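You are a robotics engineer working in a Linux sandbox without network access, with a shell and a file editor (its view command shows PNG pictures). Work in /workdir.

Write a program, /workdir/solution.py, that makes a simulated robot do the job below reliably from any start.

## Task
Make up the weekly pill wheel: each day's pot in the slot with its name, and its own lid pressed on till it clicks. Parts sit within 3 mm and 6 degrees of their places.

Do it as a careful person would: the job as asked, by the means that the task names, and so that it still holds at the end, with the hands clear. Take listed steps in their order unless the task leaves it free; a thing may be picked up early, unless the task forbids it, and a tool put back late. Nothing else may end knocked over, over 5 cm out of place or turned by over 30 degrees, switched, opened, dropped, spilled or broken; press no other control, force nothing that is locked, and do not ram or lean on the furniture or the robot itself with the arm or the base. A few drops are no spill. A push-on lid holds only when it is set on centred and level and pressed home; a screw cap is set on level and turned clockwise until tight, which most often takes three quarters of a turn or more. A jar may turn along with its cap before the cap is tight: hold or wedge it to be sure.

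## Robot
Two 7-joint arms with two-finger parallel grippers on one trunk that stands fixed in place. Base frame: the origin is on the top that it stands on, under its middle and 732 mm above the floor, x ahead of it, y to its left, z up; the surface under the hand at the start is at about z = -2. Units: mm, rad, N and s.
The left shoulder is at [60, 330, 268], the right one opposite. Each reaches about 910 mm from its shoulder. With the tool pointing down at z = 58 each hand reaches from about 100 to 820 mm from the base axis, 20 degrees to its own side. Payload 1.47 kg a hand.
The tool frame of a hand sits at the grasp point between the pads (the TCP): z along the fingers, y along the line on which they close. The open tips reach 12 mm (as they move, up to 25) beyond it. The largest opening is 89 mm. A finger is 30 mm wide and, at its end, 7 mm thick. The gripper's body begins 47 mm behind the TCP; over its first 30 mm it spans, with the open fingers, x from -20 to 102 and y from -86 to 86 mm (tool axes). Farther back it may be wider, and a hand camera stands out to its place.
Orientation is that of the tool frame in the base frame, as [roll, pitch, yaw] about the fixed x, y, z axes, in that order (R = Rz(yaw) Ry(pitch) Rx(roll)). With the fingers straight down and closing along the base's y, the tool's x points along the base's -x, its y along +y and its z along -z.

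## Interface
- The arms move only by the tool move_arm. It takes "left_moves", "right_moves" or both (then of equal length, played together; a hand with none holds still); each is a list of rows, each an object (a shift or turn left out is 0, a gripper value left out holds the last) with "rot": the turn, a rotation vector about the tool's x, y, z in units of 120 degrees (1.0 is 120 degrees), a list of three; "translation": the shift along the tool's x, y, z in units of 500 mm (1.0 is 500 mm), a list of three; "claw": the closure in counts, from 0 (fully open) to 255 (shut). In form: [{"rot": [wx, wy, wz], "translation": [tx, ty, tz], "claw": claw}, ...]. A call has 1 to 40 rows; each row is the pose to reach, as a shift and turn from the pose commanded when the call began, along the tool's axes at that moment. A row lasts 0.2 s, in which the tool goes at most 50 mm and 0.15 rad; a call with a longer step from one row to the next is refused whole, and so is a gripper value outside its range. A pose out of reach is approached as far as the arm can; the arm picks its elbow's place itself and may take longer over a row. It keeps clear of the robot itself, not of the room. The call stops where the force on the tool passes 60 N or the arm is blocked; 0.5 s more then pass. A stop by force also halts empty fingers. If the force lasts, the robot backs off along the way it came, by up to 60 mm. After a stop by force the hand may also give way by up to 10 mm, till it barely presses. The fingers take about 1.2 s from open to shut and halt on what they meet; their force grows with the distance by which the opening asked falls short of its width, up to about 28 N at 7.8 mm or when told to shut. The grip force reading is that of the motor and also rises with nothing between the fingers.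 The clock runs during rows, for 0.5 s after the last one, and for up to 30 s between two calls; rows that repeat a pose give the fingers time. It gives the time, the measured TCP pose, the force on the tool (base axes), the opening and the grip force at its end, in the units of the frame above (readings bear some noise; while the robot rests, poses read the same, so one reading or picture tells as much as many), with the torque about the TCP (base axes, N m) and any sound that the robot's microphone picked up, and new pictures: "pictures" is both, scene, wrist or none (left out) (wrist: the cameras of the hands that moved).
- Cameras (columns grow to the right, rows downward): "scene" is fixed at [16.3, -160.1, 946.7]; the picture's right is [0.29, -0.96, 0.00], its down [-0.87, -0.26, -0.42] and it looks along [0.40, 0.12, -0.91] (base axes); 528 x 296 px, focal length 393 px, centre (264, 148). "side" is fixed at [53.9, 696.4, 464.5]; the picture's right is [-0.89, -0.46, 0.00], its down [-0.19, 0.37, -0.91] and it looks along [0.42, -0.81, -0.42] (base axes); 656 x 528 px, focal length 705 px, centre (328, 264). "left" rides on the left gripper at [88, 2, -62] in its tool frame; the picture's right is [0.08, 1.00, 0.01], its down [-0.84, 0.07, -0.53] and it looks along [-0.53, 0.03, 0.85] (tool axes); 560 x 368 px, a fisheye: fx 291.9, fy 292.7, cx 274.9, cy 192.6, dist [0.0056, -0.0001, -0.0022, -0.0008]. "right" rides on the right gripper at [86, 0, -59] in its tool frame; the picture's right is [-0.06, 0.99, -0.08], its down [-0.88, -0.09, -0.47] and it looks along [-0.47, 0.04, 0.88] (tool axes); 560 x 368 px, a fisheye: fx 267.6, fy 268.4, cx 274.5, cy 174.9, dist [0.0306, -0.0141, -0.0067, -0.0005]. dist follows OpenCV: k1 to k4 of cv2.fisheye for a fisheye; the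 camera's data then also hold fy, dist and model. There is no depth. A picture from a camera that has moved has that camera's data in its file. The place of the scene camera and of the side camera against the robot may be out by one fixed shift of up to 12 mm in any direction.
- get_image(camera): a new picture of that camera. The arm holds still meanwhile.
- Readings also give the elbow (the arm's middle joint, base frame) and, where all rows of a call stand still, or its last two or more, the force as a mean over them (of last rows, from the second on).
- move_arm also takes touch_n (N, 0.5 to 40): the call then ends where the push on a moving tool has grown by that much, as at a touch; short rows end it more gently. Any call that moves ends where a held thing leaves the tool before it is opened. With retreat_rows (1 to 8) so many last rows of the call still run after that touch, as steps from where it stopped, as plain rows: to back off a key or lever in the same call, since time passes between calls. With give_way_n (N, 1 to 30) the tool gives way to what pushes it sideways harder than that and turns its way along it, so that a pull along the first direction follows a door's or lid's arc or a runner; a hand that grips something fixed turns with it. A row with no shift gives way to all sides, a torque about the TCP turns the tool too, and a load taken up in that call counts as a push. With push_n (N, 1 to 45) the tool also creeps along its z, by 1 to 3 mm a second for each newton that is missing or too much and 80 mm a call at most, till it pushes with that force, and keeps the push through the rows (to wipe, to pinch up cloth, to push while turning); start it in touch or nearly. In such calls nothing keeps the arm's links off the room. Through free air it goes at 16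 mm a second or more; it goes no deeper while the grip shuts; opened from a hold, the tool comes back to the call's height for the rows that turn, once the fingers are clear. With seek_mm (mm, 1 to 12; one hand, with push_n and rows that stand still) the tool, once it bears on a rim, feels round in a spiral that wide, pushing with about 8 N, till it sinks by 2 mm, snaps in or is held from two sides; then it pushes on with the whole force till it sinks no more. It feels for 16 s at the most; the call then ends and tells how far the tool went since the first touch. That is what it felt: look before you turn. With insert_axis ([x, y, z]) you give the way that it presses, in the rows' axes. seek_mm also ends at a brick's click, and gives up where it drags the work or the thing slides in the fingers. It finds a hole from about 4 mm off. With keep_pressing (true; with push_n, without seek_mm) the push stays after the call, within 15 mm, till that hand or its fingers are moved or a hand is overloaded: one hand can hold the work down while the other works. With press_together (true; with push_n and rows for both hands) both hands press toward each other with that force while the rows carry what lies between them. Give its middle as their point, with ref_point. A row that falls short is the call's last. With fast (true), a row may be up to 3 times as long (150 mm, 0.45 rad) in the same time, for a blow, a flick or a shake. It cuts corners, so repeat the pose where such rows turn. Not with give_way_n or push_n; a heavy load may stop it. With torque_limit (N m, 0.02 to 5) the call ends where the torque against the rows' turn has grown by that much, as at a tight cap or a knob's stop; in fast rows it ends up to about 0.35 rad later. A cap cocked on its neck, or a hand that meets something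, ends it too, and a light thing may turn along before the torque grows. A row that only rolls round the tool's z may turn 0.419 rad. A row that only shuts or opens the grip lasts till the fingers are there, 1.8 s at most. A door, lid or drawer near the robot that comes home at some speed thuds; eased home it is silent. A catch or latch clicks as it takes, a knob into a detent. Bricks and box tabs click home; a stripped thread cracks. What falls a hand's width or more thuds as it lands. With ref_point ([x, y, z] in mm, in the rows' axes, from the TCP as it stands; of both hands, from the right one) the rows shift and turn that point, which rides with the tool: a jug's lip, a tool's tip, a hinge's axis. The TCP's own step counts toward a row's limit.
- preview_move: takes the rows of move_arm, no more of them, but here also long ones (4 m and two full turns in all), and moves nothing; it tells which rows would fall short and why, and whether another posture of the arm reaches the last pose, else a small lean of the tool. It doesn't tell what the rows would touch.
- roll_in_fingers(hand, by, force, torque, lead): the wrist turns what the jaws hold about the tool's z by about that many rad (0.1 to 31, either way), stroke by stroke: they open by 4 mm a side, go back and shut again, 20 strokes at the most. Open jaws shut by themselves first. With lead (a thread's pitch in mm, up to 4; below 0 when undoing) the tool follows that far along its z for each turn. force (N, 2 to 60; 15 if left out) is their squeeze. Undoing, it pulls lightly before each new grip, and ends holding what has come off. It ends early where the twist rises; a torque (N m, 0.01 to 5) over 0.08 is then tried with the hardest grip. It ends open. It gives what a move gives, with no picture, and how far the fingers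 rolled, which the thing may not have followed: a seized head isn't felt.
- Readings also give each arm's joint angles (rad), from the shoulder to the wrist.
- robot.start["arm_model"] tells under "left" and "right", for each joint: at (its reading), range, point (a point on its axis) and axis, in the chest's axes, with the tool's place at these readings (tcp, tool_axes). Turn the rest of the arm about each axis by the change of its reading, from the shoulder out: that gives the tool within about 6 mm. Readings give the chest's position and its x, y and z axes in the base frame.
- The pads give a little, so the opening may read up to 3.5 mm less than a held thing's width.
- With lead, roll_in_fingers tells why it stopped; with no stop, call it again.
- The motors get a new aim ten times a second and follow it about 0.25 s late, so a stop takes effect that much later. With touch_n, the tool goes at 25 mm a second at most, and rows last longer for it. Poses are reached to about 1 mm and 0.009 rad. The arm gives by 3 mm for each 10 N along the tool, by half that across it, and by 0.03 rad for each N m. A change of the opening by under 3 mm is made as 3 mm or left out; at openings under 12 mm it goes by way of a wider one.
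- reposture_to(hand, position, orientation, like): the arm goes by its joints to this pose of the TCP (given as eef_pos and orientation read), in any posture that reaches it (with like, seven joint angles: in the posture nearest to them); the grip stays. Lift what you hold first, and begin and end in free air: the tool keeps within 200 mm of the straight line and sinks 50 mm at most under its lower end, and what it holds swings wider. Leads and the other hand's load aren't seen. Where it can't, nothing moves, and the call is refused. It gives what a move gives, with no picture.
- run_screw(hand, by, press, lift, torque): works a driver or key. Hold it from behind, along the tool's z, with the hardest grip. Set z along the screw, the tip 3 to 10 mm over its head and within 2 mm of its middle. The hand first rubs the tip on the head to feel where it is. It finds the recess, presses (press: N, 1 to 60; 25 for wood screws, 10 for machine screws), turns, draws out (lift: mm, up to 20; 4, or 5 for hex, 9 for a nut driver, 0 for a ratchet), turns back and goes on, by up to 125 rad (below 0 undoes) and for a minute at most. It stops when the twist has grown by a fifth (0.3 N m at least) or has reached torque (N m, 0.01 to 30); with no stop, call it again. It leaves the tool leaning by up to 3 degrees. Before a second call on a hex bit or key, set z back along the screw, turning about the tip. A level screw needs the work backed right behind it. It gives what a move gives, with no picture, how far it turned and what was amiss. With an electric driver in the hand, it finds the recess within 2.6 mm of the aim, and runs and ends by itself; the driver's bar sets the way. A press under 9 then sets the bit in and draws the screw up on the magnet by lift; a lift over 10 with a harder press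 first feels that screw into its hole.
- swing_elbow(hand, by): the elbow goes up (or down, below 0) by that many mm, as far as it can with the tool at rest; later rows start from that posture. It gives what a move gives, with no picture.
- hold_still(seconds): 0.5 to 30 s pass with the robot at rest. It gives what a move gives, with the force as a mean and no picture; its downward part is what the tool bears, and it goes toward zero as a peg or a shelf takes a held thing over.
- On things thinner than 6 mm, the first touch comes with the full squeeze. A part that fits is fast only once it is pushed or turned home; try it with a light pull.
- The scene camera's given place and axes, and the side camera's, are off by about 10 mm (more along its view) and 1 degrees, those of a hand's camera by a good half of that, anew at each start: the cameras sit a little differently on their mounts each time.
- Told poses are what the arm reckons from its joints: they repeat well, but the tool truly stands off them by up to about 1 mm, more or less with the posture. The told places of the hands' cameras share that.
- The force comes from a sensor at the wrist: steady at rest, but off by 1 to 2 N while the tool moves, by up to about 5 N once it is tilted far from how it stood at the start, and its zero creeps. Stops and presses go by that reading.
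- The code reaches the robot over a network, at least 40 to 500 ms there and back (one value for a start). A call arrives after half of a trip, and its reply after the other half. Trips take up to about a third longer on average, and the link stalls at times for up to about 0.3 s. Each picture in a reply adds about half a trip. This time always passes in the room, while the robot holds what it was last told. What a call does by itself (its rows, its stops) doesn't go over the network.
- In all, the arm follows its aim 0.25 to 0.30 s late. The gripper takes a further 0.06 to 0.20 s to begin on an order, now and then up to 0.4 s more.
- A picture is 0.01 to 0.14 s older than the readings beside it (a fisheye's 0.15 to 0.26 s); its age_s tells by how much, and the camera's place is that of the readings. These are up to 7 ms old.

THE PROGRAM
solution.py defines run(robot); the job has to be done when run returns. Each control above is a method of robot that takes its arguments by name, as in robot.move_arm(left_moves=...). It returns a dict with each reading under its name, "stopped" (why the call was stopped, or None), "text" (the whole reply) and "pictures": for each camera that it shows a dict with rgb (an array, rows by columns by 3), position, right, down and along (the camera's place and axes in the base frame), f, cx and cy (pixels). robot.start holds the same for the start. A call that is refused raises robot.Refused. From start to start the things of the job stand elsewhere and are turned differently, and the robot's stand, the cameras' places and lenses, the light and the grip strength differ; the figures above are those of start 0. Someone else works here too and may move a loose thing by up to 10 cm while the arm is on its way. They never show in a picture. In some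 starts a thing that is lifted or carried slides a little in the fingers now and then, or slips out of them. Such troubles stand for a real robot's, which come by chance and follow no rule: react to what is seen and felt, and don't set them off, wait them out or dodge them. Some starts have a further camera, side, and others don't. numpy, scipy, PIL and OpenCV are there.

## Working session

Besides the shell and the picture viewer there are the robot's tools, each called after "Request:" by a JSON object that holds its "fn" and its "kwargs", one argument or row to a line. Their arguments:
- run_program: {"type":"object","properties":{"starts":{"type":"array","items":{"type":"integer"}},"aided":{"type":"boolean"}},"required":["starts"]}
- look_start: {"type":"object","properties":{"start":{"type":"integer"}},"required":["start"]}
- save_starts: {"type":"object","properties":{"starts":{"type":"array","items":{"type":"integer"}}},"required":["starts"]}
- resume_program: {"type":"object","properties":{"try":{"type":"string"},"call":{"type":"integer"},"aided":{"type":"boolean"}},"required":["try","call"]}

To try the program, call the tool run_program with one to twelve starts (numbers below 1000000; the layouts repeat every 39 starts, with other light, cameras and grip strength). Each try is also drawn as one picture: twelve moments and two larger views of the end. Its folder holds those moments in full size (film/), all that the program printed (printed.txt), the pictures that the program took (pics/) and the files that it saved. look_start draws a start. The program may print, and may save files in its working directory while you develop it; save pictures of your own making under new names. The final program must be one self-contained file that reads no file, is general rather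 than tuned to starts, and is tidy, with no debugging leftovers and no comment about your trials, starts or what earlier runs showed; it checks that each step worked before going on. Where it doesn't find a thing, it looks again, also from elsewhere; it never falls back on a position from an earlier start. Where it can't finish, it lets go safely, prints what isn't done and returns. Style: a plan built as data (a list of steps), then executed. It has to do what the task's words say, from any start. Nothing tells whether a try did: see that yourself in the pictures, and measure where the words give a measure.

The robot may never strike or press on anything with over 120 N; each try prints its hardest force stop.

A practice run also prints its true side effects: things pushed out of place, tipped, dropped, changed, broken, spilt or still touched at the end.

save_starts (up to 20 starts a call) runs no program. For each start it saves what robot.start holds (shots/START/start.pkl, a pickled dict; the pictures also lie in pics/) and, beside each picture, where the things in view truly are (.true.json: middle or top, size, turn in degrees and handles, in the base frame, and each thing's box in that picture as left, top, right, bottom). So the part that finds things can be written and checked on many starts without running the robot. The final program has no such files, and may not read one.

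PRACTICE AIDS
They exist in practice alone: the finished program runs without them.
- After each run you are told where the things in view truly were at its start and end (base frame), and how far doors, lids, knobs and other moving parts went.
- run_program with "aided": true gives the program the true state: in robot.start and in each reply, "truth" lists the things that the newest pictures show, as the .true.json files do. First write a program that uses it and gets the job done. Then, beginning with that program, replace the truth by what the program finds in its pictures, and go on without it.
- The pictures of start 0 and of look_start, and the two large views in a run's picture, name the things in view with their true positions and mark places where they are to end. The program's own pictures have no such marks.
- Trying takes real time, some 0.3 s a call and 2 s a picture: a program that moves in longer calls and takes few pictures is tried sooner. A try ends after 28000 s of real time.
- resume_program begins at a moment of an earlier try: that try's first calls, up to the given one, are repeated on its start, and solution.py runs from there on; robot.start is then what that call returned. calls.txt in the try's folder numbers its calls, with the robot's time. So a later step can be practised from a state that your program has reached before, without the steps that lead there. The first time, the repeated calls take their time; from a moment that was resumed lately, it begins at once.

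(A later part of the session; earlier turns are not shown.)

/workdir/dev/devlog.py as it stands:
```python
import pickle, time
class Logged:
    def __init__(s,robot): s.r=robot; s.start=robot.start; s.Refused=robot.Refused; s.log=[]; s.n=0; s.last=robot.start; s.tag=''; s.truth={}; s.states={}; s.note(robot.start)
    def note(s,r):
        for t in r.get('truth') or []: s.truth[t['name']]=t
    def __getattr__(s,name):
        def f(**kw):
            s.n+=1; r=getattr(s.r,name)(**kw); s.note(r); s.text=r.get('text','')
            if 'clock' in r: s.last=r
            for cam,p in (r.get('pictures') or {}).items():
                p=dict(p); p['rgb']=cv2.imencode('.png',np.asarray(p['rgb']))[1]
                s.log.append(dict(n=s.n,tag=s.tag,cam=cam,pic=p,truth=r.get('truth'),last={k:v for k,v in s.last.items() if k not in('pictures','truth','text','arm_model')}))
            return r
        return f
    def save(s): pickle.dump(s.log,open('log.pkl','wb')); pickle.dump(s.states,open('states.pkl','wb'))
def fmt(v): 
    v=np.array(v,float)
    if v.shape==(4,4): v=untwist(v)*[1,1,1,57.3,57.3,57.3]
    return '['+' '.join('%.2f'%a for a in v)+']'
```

```bash
cd /workdir; head -4 runs/010_start78/trace.txt; sed -n 36,37p runs/010_start78/trace.txt; head -3 runs/010_start94/trace.txt; cut -c1-210 runs/010_start79/trace.txt | head -60
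```

```text
2 0 ===== find the wheel real 3
3 2  move l 1  [0.10 -0.10 -0.00] F [0.60 -0.30 0.00] gap 88.9   
4 2  noreach l left hand would fall short: row 24, 25, 26, 27, 28 (row 24: the arm would meet the robot's body; short by 4.0 mm and 1.92 rad; another posture of the arm reaches the last
5 2  noreach l left hand would fall short: row 25, 26, 27, 28, 29 (row 25: the arm would meet the robot's body; short by 4.0 mm and 1.868 rad; another posture of the arm reaches the las
30 2  noreach r right hand would fall short: row 25, 26, 27, 28, 29 (row 25: the arm would meet the robot's body; short by 3.0 mm and 1.92 rad; another posture of the arm reaches the las
31 2  noreach r right hand would fall short: row 26, 27, 28, 29, 30 (row 26: the arm would meet the robot's body; short by 3.0 mm and 1.902 rad; another posture of the arm reaches the la
2 0 ===== find the wheel real 3
3 0  noreach l left hand would fall short: row 24, 25, 26, 27, 28 (row 24: the arm would meet the robot's body; short by 5.0 mm and 1.815 rad; another posture of the arm reaches the las
4 0  noreach l left hand would fall short: row 25, 26, 27, 28, 29 (row 25: the arm would meet the robot's body; short by 4.0 mm and 1.78 rad; another posture of the arm reaches the last
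2 0 ===== find the wheel real 3
3 2  move l 1  [-0.50 -0.10 -0.80] F [-0.20 0.40 0.10] gap 88.7   
4 2  noreach l left hand would fall short: row 24, 25, 26, 27, 28 (row 24: the arm would meet the robot's body; short by 4.0 mm and 1.902 rad; another posture of the arm reaches the las
5 2  noreach l left hand would fall short: row 25, 26, 27, 28, 29 (row 25: the arm would meet the robot's body; short by 4.0 mm and 1.868 rad; another posture of the arm reaches the las
6 2  noreach l left hand would fall short: row 25, 26, 27, 28, 29, 30 (row 25: the arm would meet the robot's body; short by 4.0 mm and 1.902 rad; another posture of the arm reaches the
9 11  noreach r right hand would fall short: row 24 (row 24: joint 2, 7 at its end (1 is at the shoulder); short by 7.0 mm and 2.635 rad; another posture of the arm reaches the last pose
10 11  noreach r right hand would fall short: row 25 (row 25: joint 2, 7 at its end (1 is at the shoulder); short by 14.0 mm and 2.618 rad; another posture of the arm reaches the last pos
11 11  noreach r right hand would fall short: row 25 (row 25: joint 2, 7 at its end (1 is at the shoulder); short by 14.0 mm and 2.618 rad; another posture of the arm reaches the last pos
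12 11  noreach r right hand would fall short: row 25 (row 25: joint 2, 7 at its end (1 is at the shoulder); short by 14.0 mm and 2.618 rad; another posture of the arm reaches the last pos
13 11  noreach r right hand would fall short: row 24 (row 24: joint 2, 7 at its end (1 is at the shoulder); short by 7.0 mm and 2.496 rad; another posture of the arm reaches the last pose
14 11  noreach r right hand would fall short: row 25 (row 25: joint 2, 7 at its end (1 is at the shoulder); short by 11.0 mm and 2.496 rad; another posture of the arm reaches the last pos
15 11  noreach r right hand would fall short: row 25 (row 25: joint 2, 7 at its end (1 is at the shoulder); short by 11.0 mm and 2.496 rad; another posture of the arm reaches the last pos
16 11  noreach r right hand would fall short: row 25 (row 25: joint 2, 7 at its end (1 is at the shoulder); short by 13.0 mm and 2.478 rad; another posture of the arm reaches the last pos
17 11  noreach r right hand would fall short: row 24 (row 24: joint 2, 7 at its end (1 is at the shoulder); short by 3.0 mm and 1.676 rad; another posture of the arm reaches the last pose
18 11  noreach r right hand would fall short: row 25 (row 25: joint 2, 7 at its end (1 is at the shoulder); short by 7.0 mm and 1.676 rad; another posture of the arm reaches the last pose
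19 11  noreach r right hand would fall short: row 25 (row 25: joint 2, 7 at its end (1 is at the shoulder); short by 7.0 mm and 1.676 rad; another posture of the arm reaches the last pose
20 11  noreach r right hand would fall short: row 26 (row 26: joint 2, 7 at its end (1 is at the shoulder); short by 11.0 mm and 1.641 rad; another posture of the arm reaches the last pos
21 11  noreach r right hand would fall short: row 24 (row 24: joint 7 at its end (1 is at the shoulder); short by 1.0 mm and 1.344 rad; another posture of the arm reaches the last pose)
22 11  noreach r right hand would fall short: row 25 (row 25: joint 7 at its end (1 is at the shoulder); short by 5.0 mm and 1.344 rad; another posture of the arm reaches the last pose)
23 11  noreach r right hand would fall short: row 25 (row 25: joint 7 at its end (1 is at the shoulder); short by 5.0 mm and 1.344 rad; another posture of the arm reaches the last pose)
24 11  noreach r right hand would fall short: row 26 (row 26: joint 7 at its end (1 is at the shoulder); short by 8.0 mm and 1.309 rad; another posture of the arm reaches the last pose)
25 11  noreach r right hand would fall short: row 24 (row 24: joint 2, 7 at its end (1 is at the shoulder); short by 2.0 mm and 0.82 rad; another posture of the arm reaches the last pose)
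26 11  noreach r right hand would fall short: row 25 (row 25: joint 2, 7 at its end (1 is at the shoulder); short by 4.0 mm and 0.803 rad; another posture of the arm reaches the last pose
27 11  noreach r right hand would fall short: row 25 (row 25: joint 2, 7 at its end (1 is at the shoulder); short by 4.0 mm and 0.803 rad; another posture of the arm reaches the last pose
28 11  noreach r right hand would fall short: row 25 (row 25: joint 2, 7 at its end (1 is at the shoulder); short by 4.0 mm and 0.803 rad; another posture of the arm reaches the last pose
29 11  noreach r right hand would fall short: row 24, 25, 26, 27, 28 (row 24: the arm would meet the robot's body; short by 3.0 mm and 1.501 rad; another posture of the arm reaches the la
30 11  noreach r right hand would fall short: row 25, 26, 27, 28, 29 (row 25: the arm would meet the robot's body; short by 3.0 mm and 1.414 rad; another posture of the arm reaches the la
31 11  noreach r right hand would fall short: row 25, 26, 27, 28, 29 (row 25: the arm would meet the robot's body; short by 3.0 mm and 1.414 rad; another posture of the arm reaches the la
66 68  calib left [-8.81 2.61 -7.69 0.02 0.39 -0.18] 0.9730969690446449 [310.32 55.22 14.04 0.00 0.00 160.83]
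69 78  noreach r right hand would fall short: row 24 (row 24: the arm would meet the robot's body; short by 3.0 mm and 0.681 rad; another posture of the arm reaches the last pose)
70 78  noreach r right hand would fall short: row 25 (row 25: the arm would meet the robot's body; short by 3.0 mm and 0.681 rad; another posture of the arm reaches the last pose)
71 78  noreach r right hand would fall short: row 25 (row 25: the arm would meet the robot's body; short by 3.0 mm and 0.681 rad; another posture of the arm reaches the last pose)
72 78  noreach r right hand would fall short: row 25 (row 25: the arm would meet the robot's body; short by 3.0 mm and 0.681 rad; another posture of the arm reaches the last pose)
73 78  noreach r right hand would fall short: row 24 (row 24: joint 7 at its end (1 is at the shoulder); short by 3.0 mm and 0.524 rad; another posture of the arm reaches the last pose)
74 78  noreach r right hand would fall short: row 25 (row 25: joint 7 at its end (1 is at the shoulder); short by 3.0 mm and 0.524 rad; another posture of the arm reaches the last pose)
75 78  noreach r right hand would fall short: row 25 (row 25: joint 7 at its end (1 is at the shoulder); short by 3.0 mm and 0.524 rad; another posture of the arm reaches the last pose)
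76 78  noreach r right hand would fall short: row 25, 26 (row 25: joint 7 at its end (1 is at the shoulder); short by 4.0 mm and 0.541 rad; another posture of the arm reaches the last pos
77 78  noreach r right hand would fall short: row 24 (row 24: the arm would meet the robot's body; short by 5.0 mm and 0.803 rad; another posture of the arm reaches the last pose)
78 78  noreach r right hand would fall short: row 25 (row 25: the arm would meet the robot's body; short by 4.0 mm and 0.803 rad; another posture of the arm reaches the last pose)
79 78  noreach r right hand would fall short: row 25 (row 25: the arm would meet the robot's body; short by 4.0 mm and 0.803 rad; another posture of the arm reaches the last pose)
80 78  noreach r right hand would fall short: row 25 (row 25: the arm would meet the robot's body; short by 5.0 mm and 0.803 rad; another posture of the arm reaches the last pose)
89 92 PRINT Working with the left arm alone: the right hand cannot look at the wheel from all sides
89 92 ===== find the pots and lids real 157
89 92  found Mopot [368 304  28   1] 0.72 | Tupot [236 224  27   1] 0.80 | Wepot [480 354  24  11] 0.70 | Thpot [416 184  28   1] 0.59 | Frpot [217 347  28   0] 0.74 | Sapot [ 396 -120   28    0] 0.76 | Supot [
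89 92 ===== seat the Monday pot real 173
92 117  grasp left ('wall', 0, 0, 0) True [368.09 304.42 27.61] tilt 1
94 121  fit the Monday pot [-0.47 0.30 -0.33 0.23 0.78 -0.05] 0.82 178
96 124  fit the Monday pot [-0.21 -0.46 0.07 -0.10 -0.12 -0.26] 0.82 136
96 124  fit the Monday pot [0.12 0.49 0.45 0.31 -0.11 0.45] 0.80 315
97 127  move l 9 {'touch_n': 4} [-0.80 -0.22 0.10] F [-0.40 0.30 -0.10] gap 6.1   
98 129  move l 1  [-0.59 -0.10 0.00] F [-0.40 0.30 0.00] gap 2.9   
102 134  fit the Monday pot [-0.10 -0.67 -0.10 -0.12 -0.10 -0.03] 0.80 122
102 134  fit the Monday pot [-0.16 -0.93 -0.36 -0.17 -0.07 -0.30] 0.81 122
102 134  wheel 0.4 [310.68 54.96 14.00 0.00 0.00 160.83]
103 137  move l 8 {'touch_n': 6} [-0.08 0.05 0.04] F [0.20 0.10 -0.10] gap 2.9   
104 137  fit the Monday pot [0.08 -0.06 -0.10 -0.03 -0.04 -0.00] 0.77 122
104 137  fit the Monday pot [0.07 -0.09 -0.14 -0.02 -0.07 -0.02] 0.77 122
104 137  wheel 0.3 [310.51 55.21 14.11 0.00 0.00 160.84]
105 141  move l 11 {'touch_n': 4} [-0.56 -0.34 -1.59] F [-0.40 0.20 0.40] gap 2.9  row 12 (left hand): the force on the tool changed by as much as was asked; the commanded  
105 141  left 0.1
```

```bash
cd /workdir && ls && wc -l src/*.py dev/*.py && cat build.sh dbuild.sh && cat src/00* src/10_geometry.py
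```

```text
__pycache__
build.sh
dbuild.sh
dev
mont.py
pics
runs
shots
solution.py
src
start0
stats.py
tools_view.py
v
   223 src/10_geometry.py
   272 src/20_vision.py
   138 src/30_finding.py
   170 src/40_motion.py
   124 src/50_bench.py
   480 src/60_job.py
    34 dev/common.py
    19 dev/devlog.py
    67 dev/exp1.py
     7 dev/exp2.py
    24 dev/exp3.py
    64 dev/geo0.py
    48 dev/lib0.py
    50 dev/meas_pot.py
    35 dev/meas_wheel.py
    14 dev/t1.py
    20 dev/t10.py
    23 dev/t2.py
     3 dev/t3.py
    15 dev/t4.py
     8 dev/t5.py
    17 dev/t6.py
    10 dev/t7.py
    24 dev/t8.py
    16 dev/t9.py
    38 dev/trace.py
  1943 total
#!/bin/bash
cat "$@" > solution.py; python3 -m py_compile solution.py
#!/bin/bash
./build.sh src/*.py dev/devlog.py dev/trace.py "$@"
"""Makes up the weekly pill wheel: every pot into its day's slot, then every lid onto its pot.

The hand cameras are calibrated on the wheel, the parts are found by fitting their known shapes to
the pictures, and every grasp, insertion and click is checked before the next step begins.
Lengths are in mm, angles in rad; poses are 4 x 4 matrices in the base frame.
"""
import itertools
import math
from dataclasses import dataclass, field
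from functools import lru_cache

import cv2
import numpy as np
from scipy import ndimage
from scipy.optimize import least_squares, linear_sum_assignment
from scipy.spatial.transform import Rotation

DAYS = ("Monday", "Tuesday", "Wednesday", "Thursday", "Friday", "Saturday", "Sunday")
DAY_RGB = np.array([(145, 53, 50), (170, 98, 50), (173, 146, 48), (50, 110, 62),
                    (46, 78, 136), (94, 62, 124), (186, 117, 147)], np.float32)

# Shapes at scale 1. A part's origin is the middle of the plane where pot and lid meet; its x points
# to the long side and its z up. The wheel's origin is the middle of the slots' floor, x to Monday.
SECTOR = 2 * math.pi / 7
HALF_DEPTH, HALF_WIDTH, POT_HEIGHT, WALL = 16.95, 18.15, 32.0, 3.1
PLUG, PLATE, KNOB_TOP, KNOB_X, KNOB_HALF = 6.0, 2.8, 15.1, -5.4, (8.2, 5.75)
DISC_RADIUS, DISC_HEIGHT, FRAME_HEIGHT = 90.0, 24.0, 10.0
HUB, SLOT_MIDDLE, RIM_INNER, RIM_OUTER = 25.5, 43.1, 60.7, 64.3
LABEL_INNER, LABEL_OUTER, LABEL_HALF = 67.0, 84.7, 22.1

UP = np.array([0.0, 0.0, 1.0])
inv = np.linalg.inv
norm = np.linalg.norm


class Trouble(Exception):
    """A step did not work out; the message says how."""


# ---------------------------------------------------------------------------------------- geometry

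def wrap(angle):
    return (angle + math.pi) % (2 * math.pi) - math.pi


def unit(vectors):
    return vectors / (norm(vectors, axis=-1, keepdims=True) + 1e-9)


def azimuth(vector):
    return math.atan2(vector[1], vector[0])


def frame(axes=np.eye(3), origin=(0, 0, 0)):
    pose = np.eye(4)
    pose[:3, :3], pose[:3, 3] = axes, origin
    return pose


def shift(x=0.0, y=0.0, z=0.0):
    return frame(origin=(x, y, z))


def turn(x=0.0, y=0.0, z=0.0):
    return frame(cv2.Rodrigues(np.array([x, y, z], float))[0])


def twist(six):
    return shift(*six[:3]) @ turn(*six[3:])


def untwist(pose):
    return np.r_[pose[:3, 3], Rotation.from_matrix(pose[:3, :3]).as_rotvec()]


def carry_points(pose, points):
    return np.asarray(points) @ pose[:3, :3].T + pose[:3, 3]


def tilt_of(pose):
    return math.acos(np.clip(pose[2, 2], -1, 1))


def levelled(pose):
    return shift(*pose[:3, 3]) @ turn(z=azimuth(pose[:, 0]))


def pointing_down(position, heading):
    """The tool pose with the fingers straight down and the camera on the side given by heading."""
    return shift(*position) @ turn(z=heading) @ turn(x=math.pi)


class Prism:
    """A convex upright prism over an anticlockwise outline."""

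    def __init__(self, outline, bottom, top):
        self.outline, self.bottom, self.top = np.array(outline, float), bottom, top
        run = np.roll(self.outline, -1, 0) - self.outline
        sides = unit(np.c_[run[:, 1], -run[:, 0], np.zeros(len(run))])
        self.normals = np.vstack([sides, UP, -UP])
        self.offsets = np.r_[(sides[:, :2] * self.outline).sum(1), top, -bottom]
        self.corners = np.array([(*p, z) for z in (bottom, top) for p in self.outline])

    def edges(self):
        """Each edge in the form that Shape takes."""
        count = len(self.outline)
        for i in range(count):
            a, b, side = self.outline[i], self.outline[(i + 1) % count], self.normals[i]
            yield (*a, self.top), (*b, self.top), side, UP, None
            yield (*a, self.bottom), (*b, self.bottom), side, -UP, None
            if self.top - self.bottom > 5:
                yield (*a, self.bottom), (*a, self.top), side, self.normals[(i - 1) % count], None

    def hides(self, points, eye, margin):
        room = self.offsets + margin - points @ self.normals.T
        pace = (eye - points) @ self.normals.T
        hit = room / np.where(abs(pace) < 1e-9, 1e-9, pace)
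        return np.where(pace < 0, hit, 0).max(1) < np.where(pace >= 0, hit, 1).min(1)

    def distance(self, points):
        return (points @ self.normals.T - self.offsets).max(-1)


def box(x0, x1, y0, y1, z0, z1):
    return Prism([(x0, y0), (x1, y0), (x1, y1), (x0, y1)], z0, z1)


def trapezoid(inset=0.0):
    depth, width = HALF_DEPTH - inset, HALF_WIDTH - inset / math.cos(SECTOR / 2)
    flare = depth * math.tan(SECTOR / 2)
    return np.array([(-depth, flare - width), (depth, -flare - width),
                     (depth, width + flare), (-depth, width - flare)])


def along_outline(outline, height, step):
    return np.array([(*(a + (b - a) * t), height) for a, b in zip(outline, np.roll(outline, -1, 0))
                     for t in np.linspace(0.1, 0.9, max(2, int(norm(b - a) / step)))])


def chroma(rgb):
    """Colour without brightness: the length tells the saturation, the direction the hue."""
    axes = np.array([[2, -1, -1], [0, 3 ** 0.5, -3 ** 0.5]], np.float32).T / 6 ** 0.5
    return rgb @ axes / (rgb.mean(-1, keepdims=True) + 12)


class Shape:
    """Points along a thing's edges, with what a picture should show across each of them.

    An edge is (start, end, normal, normal, inside), where inside is the way in which (brightness,
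    chroma) changes on stepping onto the thing, or None for the thing's own colour.
    """

    def __init__(self, edges, solids, scale, step, skin=()):
        rows = []
        for a, b, first, second, inside in edges:
            a, b = np.array(a, float), np.array(b, float)
            length = norm(b - a)
            for t in np.linspace(1.2 / length, 1 - 1.2 / length, max(2, int(length / step))):
                rows.append([(a + (b - a) * t) * scale, (b - a) / length, first, second,
                             np.zeros(3) if inside is None else inside])
        self.points, self.tangents, self.first, self.second, self.inside = np.array(rows).swapaxes(0, 1)
        self.tinted = ~self.inside.any(1)
        self.solids = [Prism(s.outline * scale, s.bottom * scale, s.top * scale) for s in solids]
        self.corners = np.vstack([s.corners for s in self.solids])
        self.skin = np.array(skin) * scale


BRIGHT = np.array([1.0, 0.0, 0.0])


def marking(a, b, inside, steepness=0.2):
    """An edge that is seen from above, with the outside on the right of the way from a to b."""
    out = unit(np.cross(np.subtract(b, a), UP))
    return a, b, unit(UP + 0.01 * out), unit(UP + steepness * out), inside


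@lru_cache(maxsize=None)
def shape_of(kind, scale, step=2.0):
    if kind == "pot":
        body = Prism(trapezoid(), 0.8 - POT_HEIGHT, 0)
        mouth = np.c_[trapezoid(WALL), np.zeros(4)]
        edges = [*body.edges(), *(marking(mouth[i], mouth[i - 1], BRIGHT, 0) for i in range(4))]
        return Shape(edges, [body], scale, step, along_outline(trapezoid(WALL / 2), 0, 3))
    if kind == "lid":
        plate, plug = Prism(trapezoid(), 0, PLATE), Prism(trapezoid(WALL + 1), -PLUG, 0)
        knob = box(KNOB_X - KNOB_HALF[0], KNOB_X + KNOB_HALF[0], -KNOB_HALF[1], KNOB_HALF[1], PLATE, KNOB_TOP)
        edges = [*plate.edges(), *(edge for edge in knob.edges() if edge[3][2] > -1)]
        return Shape(edges, [plate, knob, plug], scale, step, along_outline(trapezoid(2.0), PLATE, 3))
    edges, solids, ridge = [], [], FRAME_HEIGHT - 1.4
    for day in range(7):
        slot, spoke = turn(z=-day * SECTOR)[:3, :3], turn(z=(0.5 - day) * SECTOR)[:3, :3]
        label = unit(np.r_[0.5, unit(chroma(DAY_RGB[day]))])
        for axes, a, b, inside, steepness in (
                (slot, (LABEL_OUTER, 4 - LABEL_HALF, 0), (LABEL_OUTER, LABEL_HALF - 4, 0), label, 0),
                (slot, (LABEL_INNER, -LABEL_HALF, 0), (LABEL_OUTER, -LABEL_HALF, 0), label, 0),
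                (slot, (LABEL_OUTER, LABEL_HALF, 0), (LABEL_INNER, LABEL_HALF, 0), label, 0),
                (slot, (RIM_INNER, 25, ridge), (RIM_INNER, -25, ridge), BRIGHT, 0.9),
                (slot, (RIM_OUTER, -28, ridge), (RIM_OUTER, 28, ridge), BRIGHT, 0.9),
                (slot, (HUB, -10, ridge - 1.1), (HUB, 10, ridge - 1.1), BRIGHT, 0.9),
                (spoke, (31, -1.6, ridge), (64, -1.6, ridge), BRIGHT, 0.9),
                (spoke, (64, 1.6, ridge), (31, 1.6, ridge), BRIGHT, 0.9)):
            edges.append(marking(axes @ a, axes @ b, inside, steepness))
        wall = [(r, side * r * math.tan(SECTOR / 2), 0)
                for r, side in ((RIM_INNER, -1), (RIM_OUTER, -1), (RIM_OUTER, 1), (RIM_INNER, 1))]
        solids.append(Prism((wall @ slot.T)[:, :2], 0, ridge))
    return Shape(edges, solids, scale, 2.5)


def tip_reach(gap):
    """How far the fingertips stand beyond the TCP at this opening."""
    return float(np.interp(gap, (0, 10, 20, 30, 42, 54, 70, 89), (24.3, 24.9, 25.1, 24.8, 23.8, 22.2, 18.6, 12)))


def finger_solids(gap):
    """Pads, ribs and knuckles in the tool frame."""
    tip, solids = tip_reach(gap), []
    for side in (-1, 1):
        for half, thick, low, high in ((15, 6.5, 45, 0), (8, 13, 45, 2), (15, 42, 75, 45)):
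            y0, y1 = sorted((side * gap / 2, side * (gap / 2 + thick)))
            solids.append(box(-half, half, y0, y1, tip - low, tip - high))
    return solids

cat: 'src/00*': No such file or directory
```

```bash
cd /workdir && cat src/20_vision.py src/30_finding.py
```

```text
# ------------------------------------------------------------------------------------------ vision

@dataclass
class Camera:
    """What has been learnt about a camera: the error of its told place, and its colour cast."""
    mount: np.ndarray = field(default_factory=lambda: np.eye(4))
    gains: np.ndarray = field(default_factory=lambda: np.ones(3, np.float32))


class View:
    """One picture with its lens model. blockers are (pose, solids) of what stands in the way."""

    def __init__(self, picture, camera, blockers=()):
        u, _, vt = np.linalg.svd(np.column_stack([picture["right"], picture["down"], picture["along"]]))
        self.told = frame(u @ vt, picture["position"])
        self.camera, self.blockers = camera, list(blockers)
        self.focal = np.array([picture["f"], picture.get("fy", picture["f"])])
        self.centre = np.array([picture["cx"], picture["cy"]])
        self.bend = np.r_[1, picture["dist"]][::-1] if picture.get("model") == "fisheye" else None
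        self.image = cv2.GaussianBlur(np.asarray(picture["rgb"], np.float32), (0, 0), 0.6)

    @property
    def pose(self):
        return self.told @ self.camera.mount

    @property
    def eye(self):
        return self.pose[:3, 3]

    def project(self, points):
        seen = carry_points(inv(self.pose), points)
        if self.bend is None:
            return seen[..., :2] / np.maximum(seen[..., 2:], 1) * self.focal + self.centre
        off_axis = np.hypot(seen[..., 0], seen[..., 1]) + 1e-9
        angle = np.arctan2(off_axis, seen[..., 2])
        bent = angle * np.polyval(self.bend, np.minimum(angle, 1.3) ** 2)
        return seen[..., :2] * (bent / off_axis)[..., None] * self.focal + self.centre

    def shows(self, pixels):
        size = np.array(self.image.shape[1::-1])
        return (((pixels > 3) & (pixels < size - 4)).all(-1)
                & (norm((pixels - self.centre) / self.focal, axis=-1) < 0.97))

    def unblocked(self, points, others=()):
        free = np.ones(len(points), bool)
        for pose, solids in (*self.blockers, *others):
            back = inv(pose)
            local, eye = carry_points(back, points), carry_points(back, self.eye)
            for solid in solids:
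                free &= ~solid.hides(local, eye, 0.6)
        return free

    def colours(self, pixels):
        pixels = pixels.astype(np.float32)
        flat = pixels if pixels.ndim == 3 else pixels[None]
        found = cv2.remap(self.image, flat, None, cv2.INTER_LINEAR, borderMode=cv2.BORDER_REPLICATE)
        return found.reshape(*pixels.shape[:-1], 3) * self.camera.gains

    def pixels_per_mm(self, point):
        return self.focal[0] / norm(point - self.eye)


def appearance(rgb):
    return np.concatenate([0.8 * np.log(rgb.mean(-1, keepdims=True) + 12), chroma(rgb)], -1)


@dataclass
class Profiles:
    """Edge evidence across each visible model point, at half-pixel steps about its expected place."""
    contrast: np.ndarray
    peaks: np.ndarray
    places: np.ndarray
    slopes: np.ndarray
    weights: np.ndarray


@dataclass
class Sketch:
    """A shape's visible edge points in one view. flow tells how their pixels follow a shift."""
    points: np.ndarray
    pixels: np.ndarray
    flow: np.ndarray
    across: np.ndarray
    inside: np.ndarray
    outline: np.ndarray
    crease: np.ndarray


def sketch(view, shape, pose, others=()):
    eye = carry_points(inv(pose), view.eye)
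    sight = unit(eye - shape.points)
    facing = np.sort([(sight * shape.first).sum(1), (sight * shape.second).sum(1)], axis=0)
    outline = shape.tinted & (facing[0] <= 0)
    seen, backed = (facing[1] > 0) & (outline | (facing[0] > 0.15)), np.zeros(len(sight), bool)
    for solid in shape.solids:
        seen &= ~solid.hides(shape.points, eye, -0.05)
        backed |= solid.hides(shape.points, shape.points - 60 * sight, -0.05)
    points = carry_points(pose, shape.points)
    pixels = view.project(points)
    seen &= view.shows(pixels) & view.unblocked(points, others)
    if seen.sum() < 12:
        return None
    points, pixels, outline, axes = points[seen], pixels[seen], outline[seen], pose[:3, :3]
    flow = 10 * (view.project(points[:, None] + 0.1 * np.eye(3)) - pixels[:, None]).swapaxes(1, 2)
    across = unit(np.einsum("nij,nj->ni", flow, shape.tangents[seen] @ axes.T))[:, ::-1] * (1, -1)
    outward = np.where(outline[:, None], (shape.first + shape.second)[seen], np.cross(shape.tangents[seen], UP))
    across *= np.sign(np.einsum("ni,nij,nj->n", across, flow, outward @ axes.T) + 1e-9)[:, None]
    outline &= ~backed[seen]
    return Sketch(points, pixels, flow, across, shape.inside[seen], outline, shape.tinted[seen] & ~outline)


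def edge_profiles(view, shape, pose, tint, reach, pivot, others):
    drawn = sketch(view, shape, pose, others)
    if drawn is None:
        return None
    points, pixels, flow, across, inside, outline, crease = vars(drawn).values()
    along = across[:, ::-1] * (1, -1)
    steps = np.arange(-2 * reach - 3, 2 * reach + 4) / 2
    line = pixels[:, None] + across[:, None] * steps[None, :, None]
    rgb = sum(view.colours(line + k * along[:, None]) for k in (-1.3, 0, 1.3)) / 3

    look = appearance(rgb)
    change = look[:, :-6] - look[:, 6:]
    expected = np.where(outline[:, None], np.r_[0, unit(tint)] * 1.3, inside)
    unsigned = np.where(crease, 0.7, np.where(outline, 0.2, 0.0))
    contrast = np.maximum(np.einsum("nkc,nc->nk", change, expected), unsigned[:, None] * norm(change, axis=2))
    contrast = contrast ** 2 / (contrast ** 2 + 0.16 ** 2)

    steep = norm(rgb[:, 3:-1] - rgb[:, 1:-3], axis=2)
    before, here, after = steep[:, :-2], steep[:, 1:-1], steep[:, 2:]
    peaks = (here >= before) & (here > after)
    places = steps[3:-3] + peaks * 0.25 * (before - after) / np.minimum(before - 2 * here + after, -1e-6)

    about = pose @ pivot
    push = np.einsum("ni,nij->nj", across, flow) @ about[:3, :3]
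    slopes = np.hstack([push, np.cross(carry_points(inv(about), points), push)])
    return Profiles(contrast, peaks, places, slopes, np.where(crease, 0.4, 1.0))


@dataclass
class Fit:
    pose: np.ndarray
    support: float = 0.0
    count: int = 0


def fit_shape(shape, guess, doubt, views, tint=(1.0, 0.0), pivot=np.eye(4), others=()):
    """The pose near guess at which the shape's edges lie on those in the views.

    doubt holds the spreads of the three shifts and three turns, in the frame guess @ pivot. A random
    search finds the right edges; least squares then settles on them. support (0 to 1) tells how much
    of the expected contrast is there.
    """
    doubt, state, rng = np.array(doubt, float), np.zeros(6), np.random.default_rng(0)

    def pose_at(z):
        return guess @ pivot @ twist(z * doubt) @ inv(pivot)

    def measure(reach):
        found = [edge_profiles(v, shape, pose_at(state), np.asarray(tint), reach, pivot, others) for v in views]
        found = [vars(p).values() for p in found if p is not None]
        return Profiles(*map(np.concatenate, zip(*found))) if found else None

    spread = max(v.pixels_per_mm(guess[:3, 3]) for v in views) * max(doubt[:3].max(), 20 * doubt[3:].max())
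    for reach, width in ((int(np.clip(3 * spread, 4, 24)), 1.0), (5, min(0.4, 1.5 / spread))):
        seen = measure(reach)
        if seen is None:
            return Fit(guess)
        mean, root, rows = np.zeros(6), np.eye(6) * width, np.arange(len(seen.slopes))[:, None]
        for blur in np.geomspace(reach / 2.5, 0.8, 6):
            table = ndimage.gaussian_filter1d(seen.contrast, blur, axis=1)
            table[:, [0, -1]] = 0
            tries = mean + rng.standard_normal((500, 6)) @ root.T
            columns = np.clip(2 * ((seen.slopes * doubt) @ tries.T + reach) + 0.5, 0, 4 * reach).astype(int)
            merit = seen.weights @ table[rows, columns] / seen.weights.sum() - 0.002 * ((state + tries) ** 2).sum(1)
            best = tries[np.argsort(merit)[-25:]]
            mean, root = best[-12:].mean(0), np.linalg.cholesky(1.3 * np.cov(best.T) + 1e-6 * np.eye(6))
        state += mean

    for tolerance in (1.5, 1.0, 0.7, 0.7):
        seen = measure(3)
        if seen is None:
            return Fit(guess)
        merit = seen.contrast * seen.peaks / (1 + (seen.places / (2 * tolerance)) ** 2)
        pick = np.arange(len(merit)), merit.argmax(1)
        miss, strength = seen.places[pick], (seen.contrast * seen.peaks)[pick] * seen.weights
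        slopes, step = seen.slopes * doubt, np.zeros(6)
        for _ in range(4):
            trust = strength / (1 + ((miss - slopes @ step) / tolerance) ** 2) ** 2
            step = np.linalg.solve(slopes.T * trust @ slopes + np.eye(6), slopes.T @ (trust * miss) - state)
        state += step
    support = strength @ np.exp(-0.5 * (miss - slopes @ step) ** 2) / seen.weights.sum()
    return Fit(pose_at(state), float(support), len(miss))


def from_above(view, area, height, cell):
    """The view laid flat on a level plane: colours, where they are valid, and the cells' places."""
    (x0, x1), (y0, y1) = area
    xs, ys = np.meshgrid(np.arange(x0, x1, cell), np.arange(y0, y1, cell))
    points = np.dstack([xs, ys, np.full_like(xs, height)])
    pixels = view.project(points)
    return view.colours(pixels), view.shows(pixels), points


def detail(rgb, valid):
    """What stands out from its surroundings in a flat picture, at half the resolution."""
    look = (appearance(rgb) * (0.7, 1, 1)).astype(np.float32)
    look = (look - cv2.GaussianBlur(look, (0, 0), 12)) * valid[..., None]
    return cv2.GaussianBlur(look, (0, 0), 1.6)[::2, ::2].copy()


@lru_cache(maxsize=None)
def wheel_drawing(scale, yaw, filled):
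    xs, ys = np.meshgrid(*[np.arange(-66, 67) * 1.5] * 2)
    day = np.round((yaw - np.arctan2(ys, xs)) / SECTOR)
    local = (xs + 1j * ys) * np.exp(-1j * (yaw - day * SECTOR)) / scale
    out, side, day = local.real, abs(local.imag), day.astype(int) % 7
    drawing = np.full((*xs.shape, 3), (95, 65, 50), np.float32)
    slot = (out > HUB) & (out < RIM_INNER) & (side < out * math.tan(SECTOR / 2) - 1.8)
    drawing[(out < RIM_OUTER) & ~slot] = 190
    painted = (out > LABEL_INNER) & (out < LABEL_OUTER) & (side < LABEL_HALF) | slot & np.isin(day, filled)
    drawing[painted] = DAY_RGB[day[painted]]
    return detail(drawing, abs(local) < DISC_RADIUS - 2)


def spot_wheel(views, area, height, scales, filled=()):
    """Matches a drawing of the wheel against the views: (pose, scale) of the best likeness."""
    layers = [from_above(view, area, height + FRAME_HEIGHT / 2, 1.5) for view in views]
    flats, places, found = [detail(rgb, valid) for rgb, valid, _ in layers], layers[0][2], []
    for scale, yaw in itertools.product(scales, np.arange(56) * SECTOR / 8):
        drawing = wheel_drawing(scale, yaw, filled)
        likeness = sum(np.maximum(cv2.matchTemplate(flat, drawing, cv2.TM_CCORR_NORMED), 0) ** 2 for flat in flats)
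        row, column = np.unravel_index(likeness.argmax(), likeness.shape)
        found.append((likeness[row, column], *places[2 * row + 66, 2 * column + 66, :2], yaw, scale))
    _, x, y, yaw, scale = max(found)
    return shift(x, y, height) @ turn(z=yaw), scale


def around(point, reach):
    return [(middle - reach, middle + reach) for middle in point[:2]]


def calibrate_on_wheel(views, rough):
    """Sets the views' camera right from several looks at the empty wheel: (wheel pose, scale)."""
    sightings = []
    for view in views:
        pose, scale = spot_wheel([view], around(rough[:3, 3], 135), rough[2, 3], np.geomspace(0.84, 1.18, 7))
        fit = fit_shape(shape_of("wheel", scale), pose, (3, 3, 4, 0.012, 0.012, 0.04), [view])
        if fit.support > 0.45:
            sightings.append((view, inv(view.pose) @ fit.pose, scale))
    if len(sightings) < len(views) - 1:
        raise Trouble("the wheel was not seen clearly enough to calibrate the camera")

    def misfit(x):
        back, rows = inv(shift(*x[6:9]) @ turn(z=x[9])), [x[:3] / 8, x[3:6] / 0.012]
        for view, seen, scale in sightings:
            placed = view.told @ twist(x[:6]) @ frame(seen[:3, :3], seen[:3, 3] * x[10] / scale)
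            rows.append(untwist(back @ placed) / (0.25, 0.25, 0.25, 0.003, 0.003, 0.002))
        return np.concatenate(rows)

    first = sightings[0][0].pose @ sightings[0][1]
    x = least_squares(misfit, np.r_[np.zeros(6), first[:3, 3], azimuth(first[:, 0]), 1.0], x_scale="jac").x
    if abs(misfit(x)).max() > 6:
        raise Trouble("the looks at the wheel do not agree")
    camera, wheel = views[0].camera, shift(*x[6:9]) @ turn(z=x[9])
    camera.mount = twist(x[:6])
    hub = carry_points(wheel, [(20 * x[10] * math.cos(a), 20 * x[10] * math.sin(a), FRAME_HEIGHT) for a in range(44)])
    white = np.median(np.vstack([view.colours(view.project(hub)) for view in views]), axis=0)
    camera.gains = camera.gains * white.mean() / white
    return wheel, float(x[10])


# ----------------------------------------------------------------------------------- finding things

TABLE_TOP = ((-120, 750), (-650, 780))
UPRIGHT = {"pot": [np.eye(4)], "lid": [np.eye(4)]}
STANCES = {"pot": [np.eye(4), turn(x=math.pi), *(turn(y=math.pi / 2) @ turn(z=a) for a in (0, 2.02, -2.02, math.pi))],
           "lid": [np.eye(4), turn(x=math.pi), turn(y=0.73) @ turn(x=math.pi)]}


def find_leaflet(views, wheel, table):
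    """The card that leans behind the wheel, as (pose, solids): the plane on which the views agree."""
    across, up = np.meshgrid(np.arange(-420, 421, 5.0), np.arange(10, 150, 5.0))

    def agreement(pose, lean):
        points = carry_points(pose, np.dstack([up * math.sin(lean), across, up * math.cos(lean)]))
        total, squares, count = 0, 0, 0
        for view in views:
            pixels = view.project(points)
            grey, valid = np.log(view.colours(pixels).mean(-1) + 12), view.shows(pixels)
            grey = np.tanh(8 * (cv2.GaussianBlur(grey, (0, 0), 0.8) - cv2.GaussianBlur(grey, (0, 0), 2.5))) * valid
            total, squares, count = total + grey, squares + grey ** 2, count + valid
        return ((total ** 2 - squares) / (count * (count - 1) + 2)).mean(0)

    def merit(plane):
        return agreement(foot(*plane[:2]), plane[2]).mean()

    def foot(distance, yaw):
        return shift(wheel[0, 3] + distance, wheel[1, 3], table) @ turn(z=yaw)

    best = max(itertools.product(range(90, 400, 10), np.arange(-6, 7) * 0.07, [0.5]), key=merit)
    best = max((np.add(best, np.multiply(k, (4, 0.025, 0.06))) for k in itertools.product((-1, 0, 1), repeat=3)),
               key=merit)
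    pose, lean = foot(*best[:2]), best[2]
    printed = agreement(pose, lean)
    gain = np.r_[0, np.cumsum(printed - 0.15 * np.percentile(printed, 85))]
    end = (gain - np.minimum.accumulate(gain)).argmax()
    right, left = across[0, gain[:end].argmin()] - 12, across[0, end - 1] + 12
    wedge = Prism([(0, 0), (200, 0), (285 * math.tan(lean), 285)], -left, -right)
    return pose @ turn(x=math.pi / 2), [wedge]


def blobs(views, area, table):
    """Places where something colourful of a part's size stands out from the table, the plainest first."""
    total, weights = 0, 0.15
    for view in views:
        rgb, valid, places = from_above(view, area, table + 18, 3.0)
        look = (appearance(rgb) * (0.4, 1, 1)).astype(np.float32)
        ground = cv2.medianBlur(np.clip(look * 70 + (0, 128, 128), 0, 255).astype(np.uint8), 31)
        odd = np.tanh(4 * norm(look - (ground - np.float32((0, 128, 128))) / 70, axis=2))
        valid[valid] = view.unblocked(places[valid])
        weight = valid * unit(view.eye - places)[..., 2] ** 4
        total, weights = total + weight * odd * np.clip(norm(look[..., 1:], axis=2) * 6 - 0.5, 0, 1), weights + weight
    response = cv2.GaussianBlur(total / weights, (0, 0), 3.0) - 0.5 * cv2.GaussianBlur(total / weights, (0, 0), 8.0)
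    peaks = (response == ndimage.maximum_filter(response, 11)) & (response > 0.12)
    return places[peaks][np.argsort(-response[peaks])]


def best_views(views, point, count):
    """The views that show the most of a thing at this point."""
    def worth(view):
        near = point + 18 * np.array([*itertools.product((-1, 0, 1), (-1, 0, 1), (0,))])
        seen = (view.shows(view.project(near)) & view.unblocked(near)).mean()
        return seen ** 2 * min(view.pixels_per_mm(point), 1.3) * unit(view.eye - point)[2]

    ranked = sorted(((worth(view), i) for i, view in enumerate(views)), reverse=True)
    return [views[i] for value, i in ranked[:count] if value > 0.4 * ranked[0][0]]


def rough_poses(shape, stances, views, place, table, tint):
    """For each way of standing and each turn, the best shift about this place: (merit, pose), best first."""
    shifts = np.array([*itertools.product(range(-14, 15, 2), range(-14, 15, 2), (0, 6))], float)
    normals = np.array([(math.cos(a), math.sin(a)) for a in np.arange(16) * math.pi / 8], np.float32)
    tables = []
    for view in views:
        zoom = max(1.0, view.pixels_per_mm(place))
        corner = view.project(place) - 60 * zoom
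        look = appearance(view.colours(corner + zoom * np.dstack(np.meshgrid(range(121), range(121)))))
        slope = np.stack(np.gradient(cv2.GaussianBlur(look, (0, 0), 0.9), axis=(1, 0)), -1) * 3.5
        change = np.moveaxis(slope @ normals.T, -1, 0)
        size = norm(change, axis=-1)
        aligned = (size / (size.max(0) + 1e-6)) ** 6
        kinds = np.stack([0.7 * size, np.maximum(1.3 * change[..., 1:] @ unit(tint), 0.25 * size),
                          np.maximum(-change[..., 0], 0)])
        tables.append((view, corner, zoom, aligned * kinds ** 2 / (kinds ** 2 + 0.16 ** 2)))
    found = []
    for stance, yaw in itertools.product(stances, np.arange(30) * math.pi / 15):
        corners = carry_points(stance, shape.corners)
        middle = (corners.min(0) + corners.max(0)) / 2
        pose = shift(*place[:2], table) @ turn(z=yaw) @ shift(*-middle[:2], -corners[:, 2].min()) @ stance
        merit, weight = np.zeros(len(shifts)), 10.0
        for view, corner, zoom, evidence in tables:
            drawn = sketch(view, shape, pose)
            if drawn is not None:
                spots = (drawn.pixels[..., None] + drawn.flow @ shifts.T - corner[:, None]) / zoom
                columns, rows = np.clip(spots + 0.5, 0, 120).astype(int).swapaxes(0, 1)
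                kind = np.where(drawn.crease, 0, np.where(drawn.outline, 1, 2))
                way = np.round(np.arctan2(drawn.across[:, 1], drawn.across[:, 0]) * 8 / math.pi + 8 * drawn.outline)
                trust = np.where(drawn.crease, 0.5, 1.0)
                merit += trust @ evidence[kind[:, None], way.astype(int)[:, None] % 16, rows, columns]
                weight += trust.sum()
        found.append((merit.max() / weight, shift(*shifts[merit.argmax()]) @ pose))
    return sorted(found, key=lambda entry: -entry[0])


@dataclass
class Sighting:
    kind: str
    pose: np.ndarray
    support: float
    tint: np.ndarray


def tint_at(views, points, others=()):
    """The typical colour of the points; a sheen pales a colour, so the richer samples count."""
    samples = [np.zeros((1, 2))]
    for view in views:
        pixels = view.project(points)
        samples.append(chroma(view.colours(pixels))[view.shows(pixels) & view.unblocked(points, others)])
    samples = np.vstack(samples)
    richness = norm(samples, axis=1)
    return np.median(samples[richness >= np.percentile(richness, 40)], axis=0)


def sight_part(views, place, table, scale, stances):
    """The pot or lid that best explains what is seen at this place, if any."""
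    views = best_views(views, place, 4)
    tint = tint_at(views, place + np.array([*itertools.product(range(-12, 13, 3), range(-12, 13, 3), (0,))]))
    fits = []
    for kind, ways in stances.items():
        for merit, pose in rough_poses(shape_of(kind, scale, 4.0), ways, views[:2], place, table, tint)[:4]:
            if merit > 0.25:
                fit = fit_shape(shape_of(kind, scale), pose, (3, 3, 3, 0.15, 0.15, 0.12), views, tint)
                fits.append((fit.support * fit.count / (fit.count + 15), kind, fit.pose))
    if not fits:
        return None
    support, kind, pose = max(fits, key=lambda entry: entry[0])
    return Sighting(kind, pose, support, tint_at(views, carry_points(pose, shape_of(kind, scale).skin)))
```

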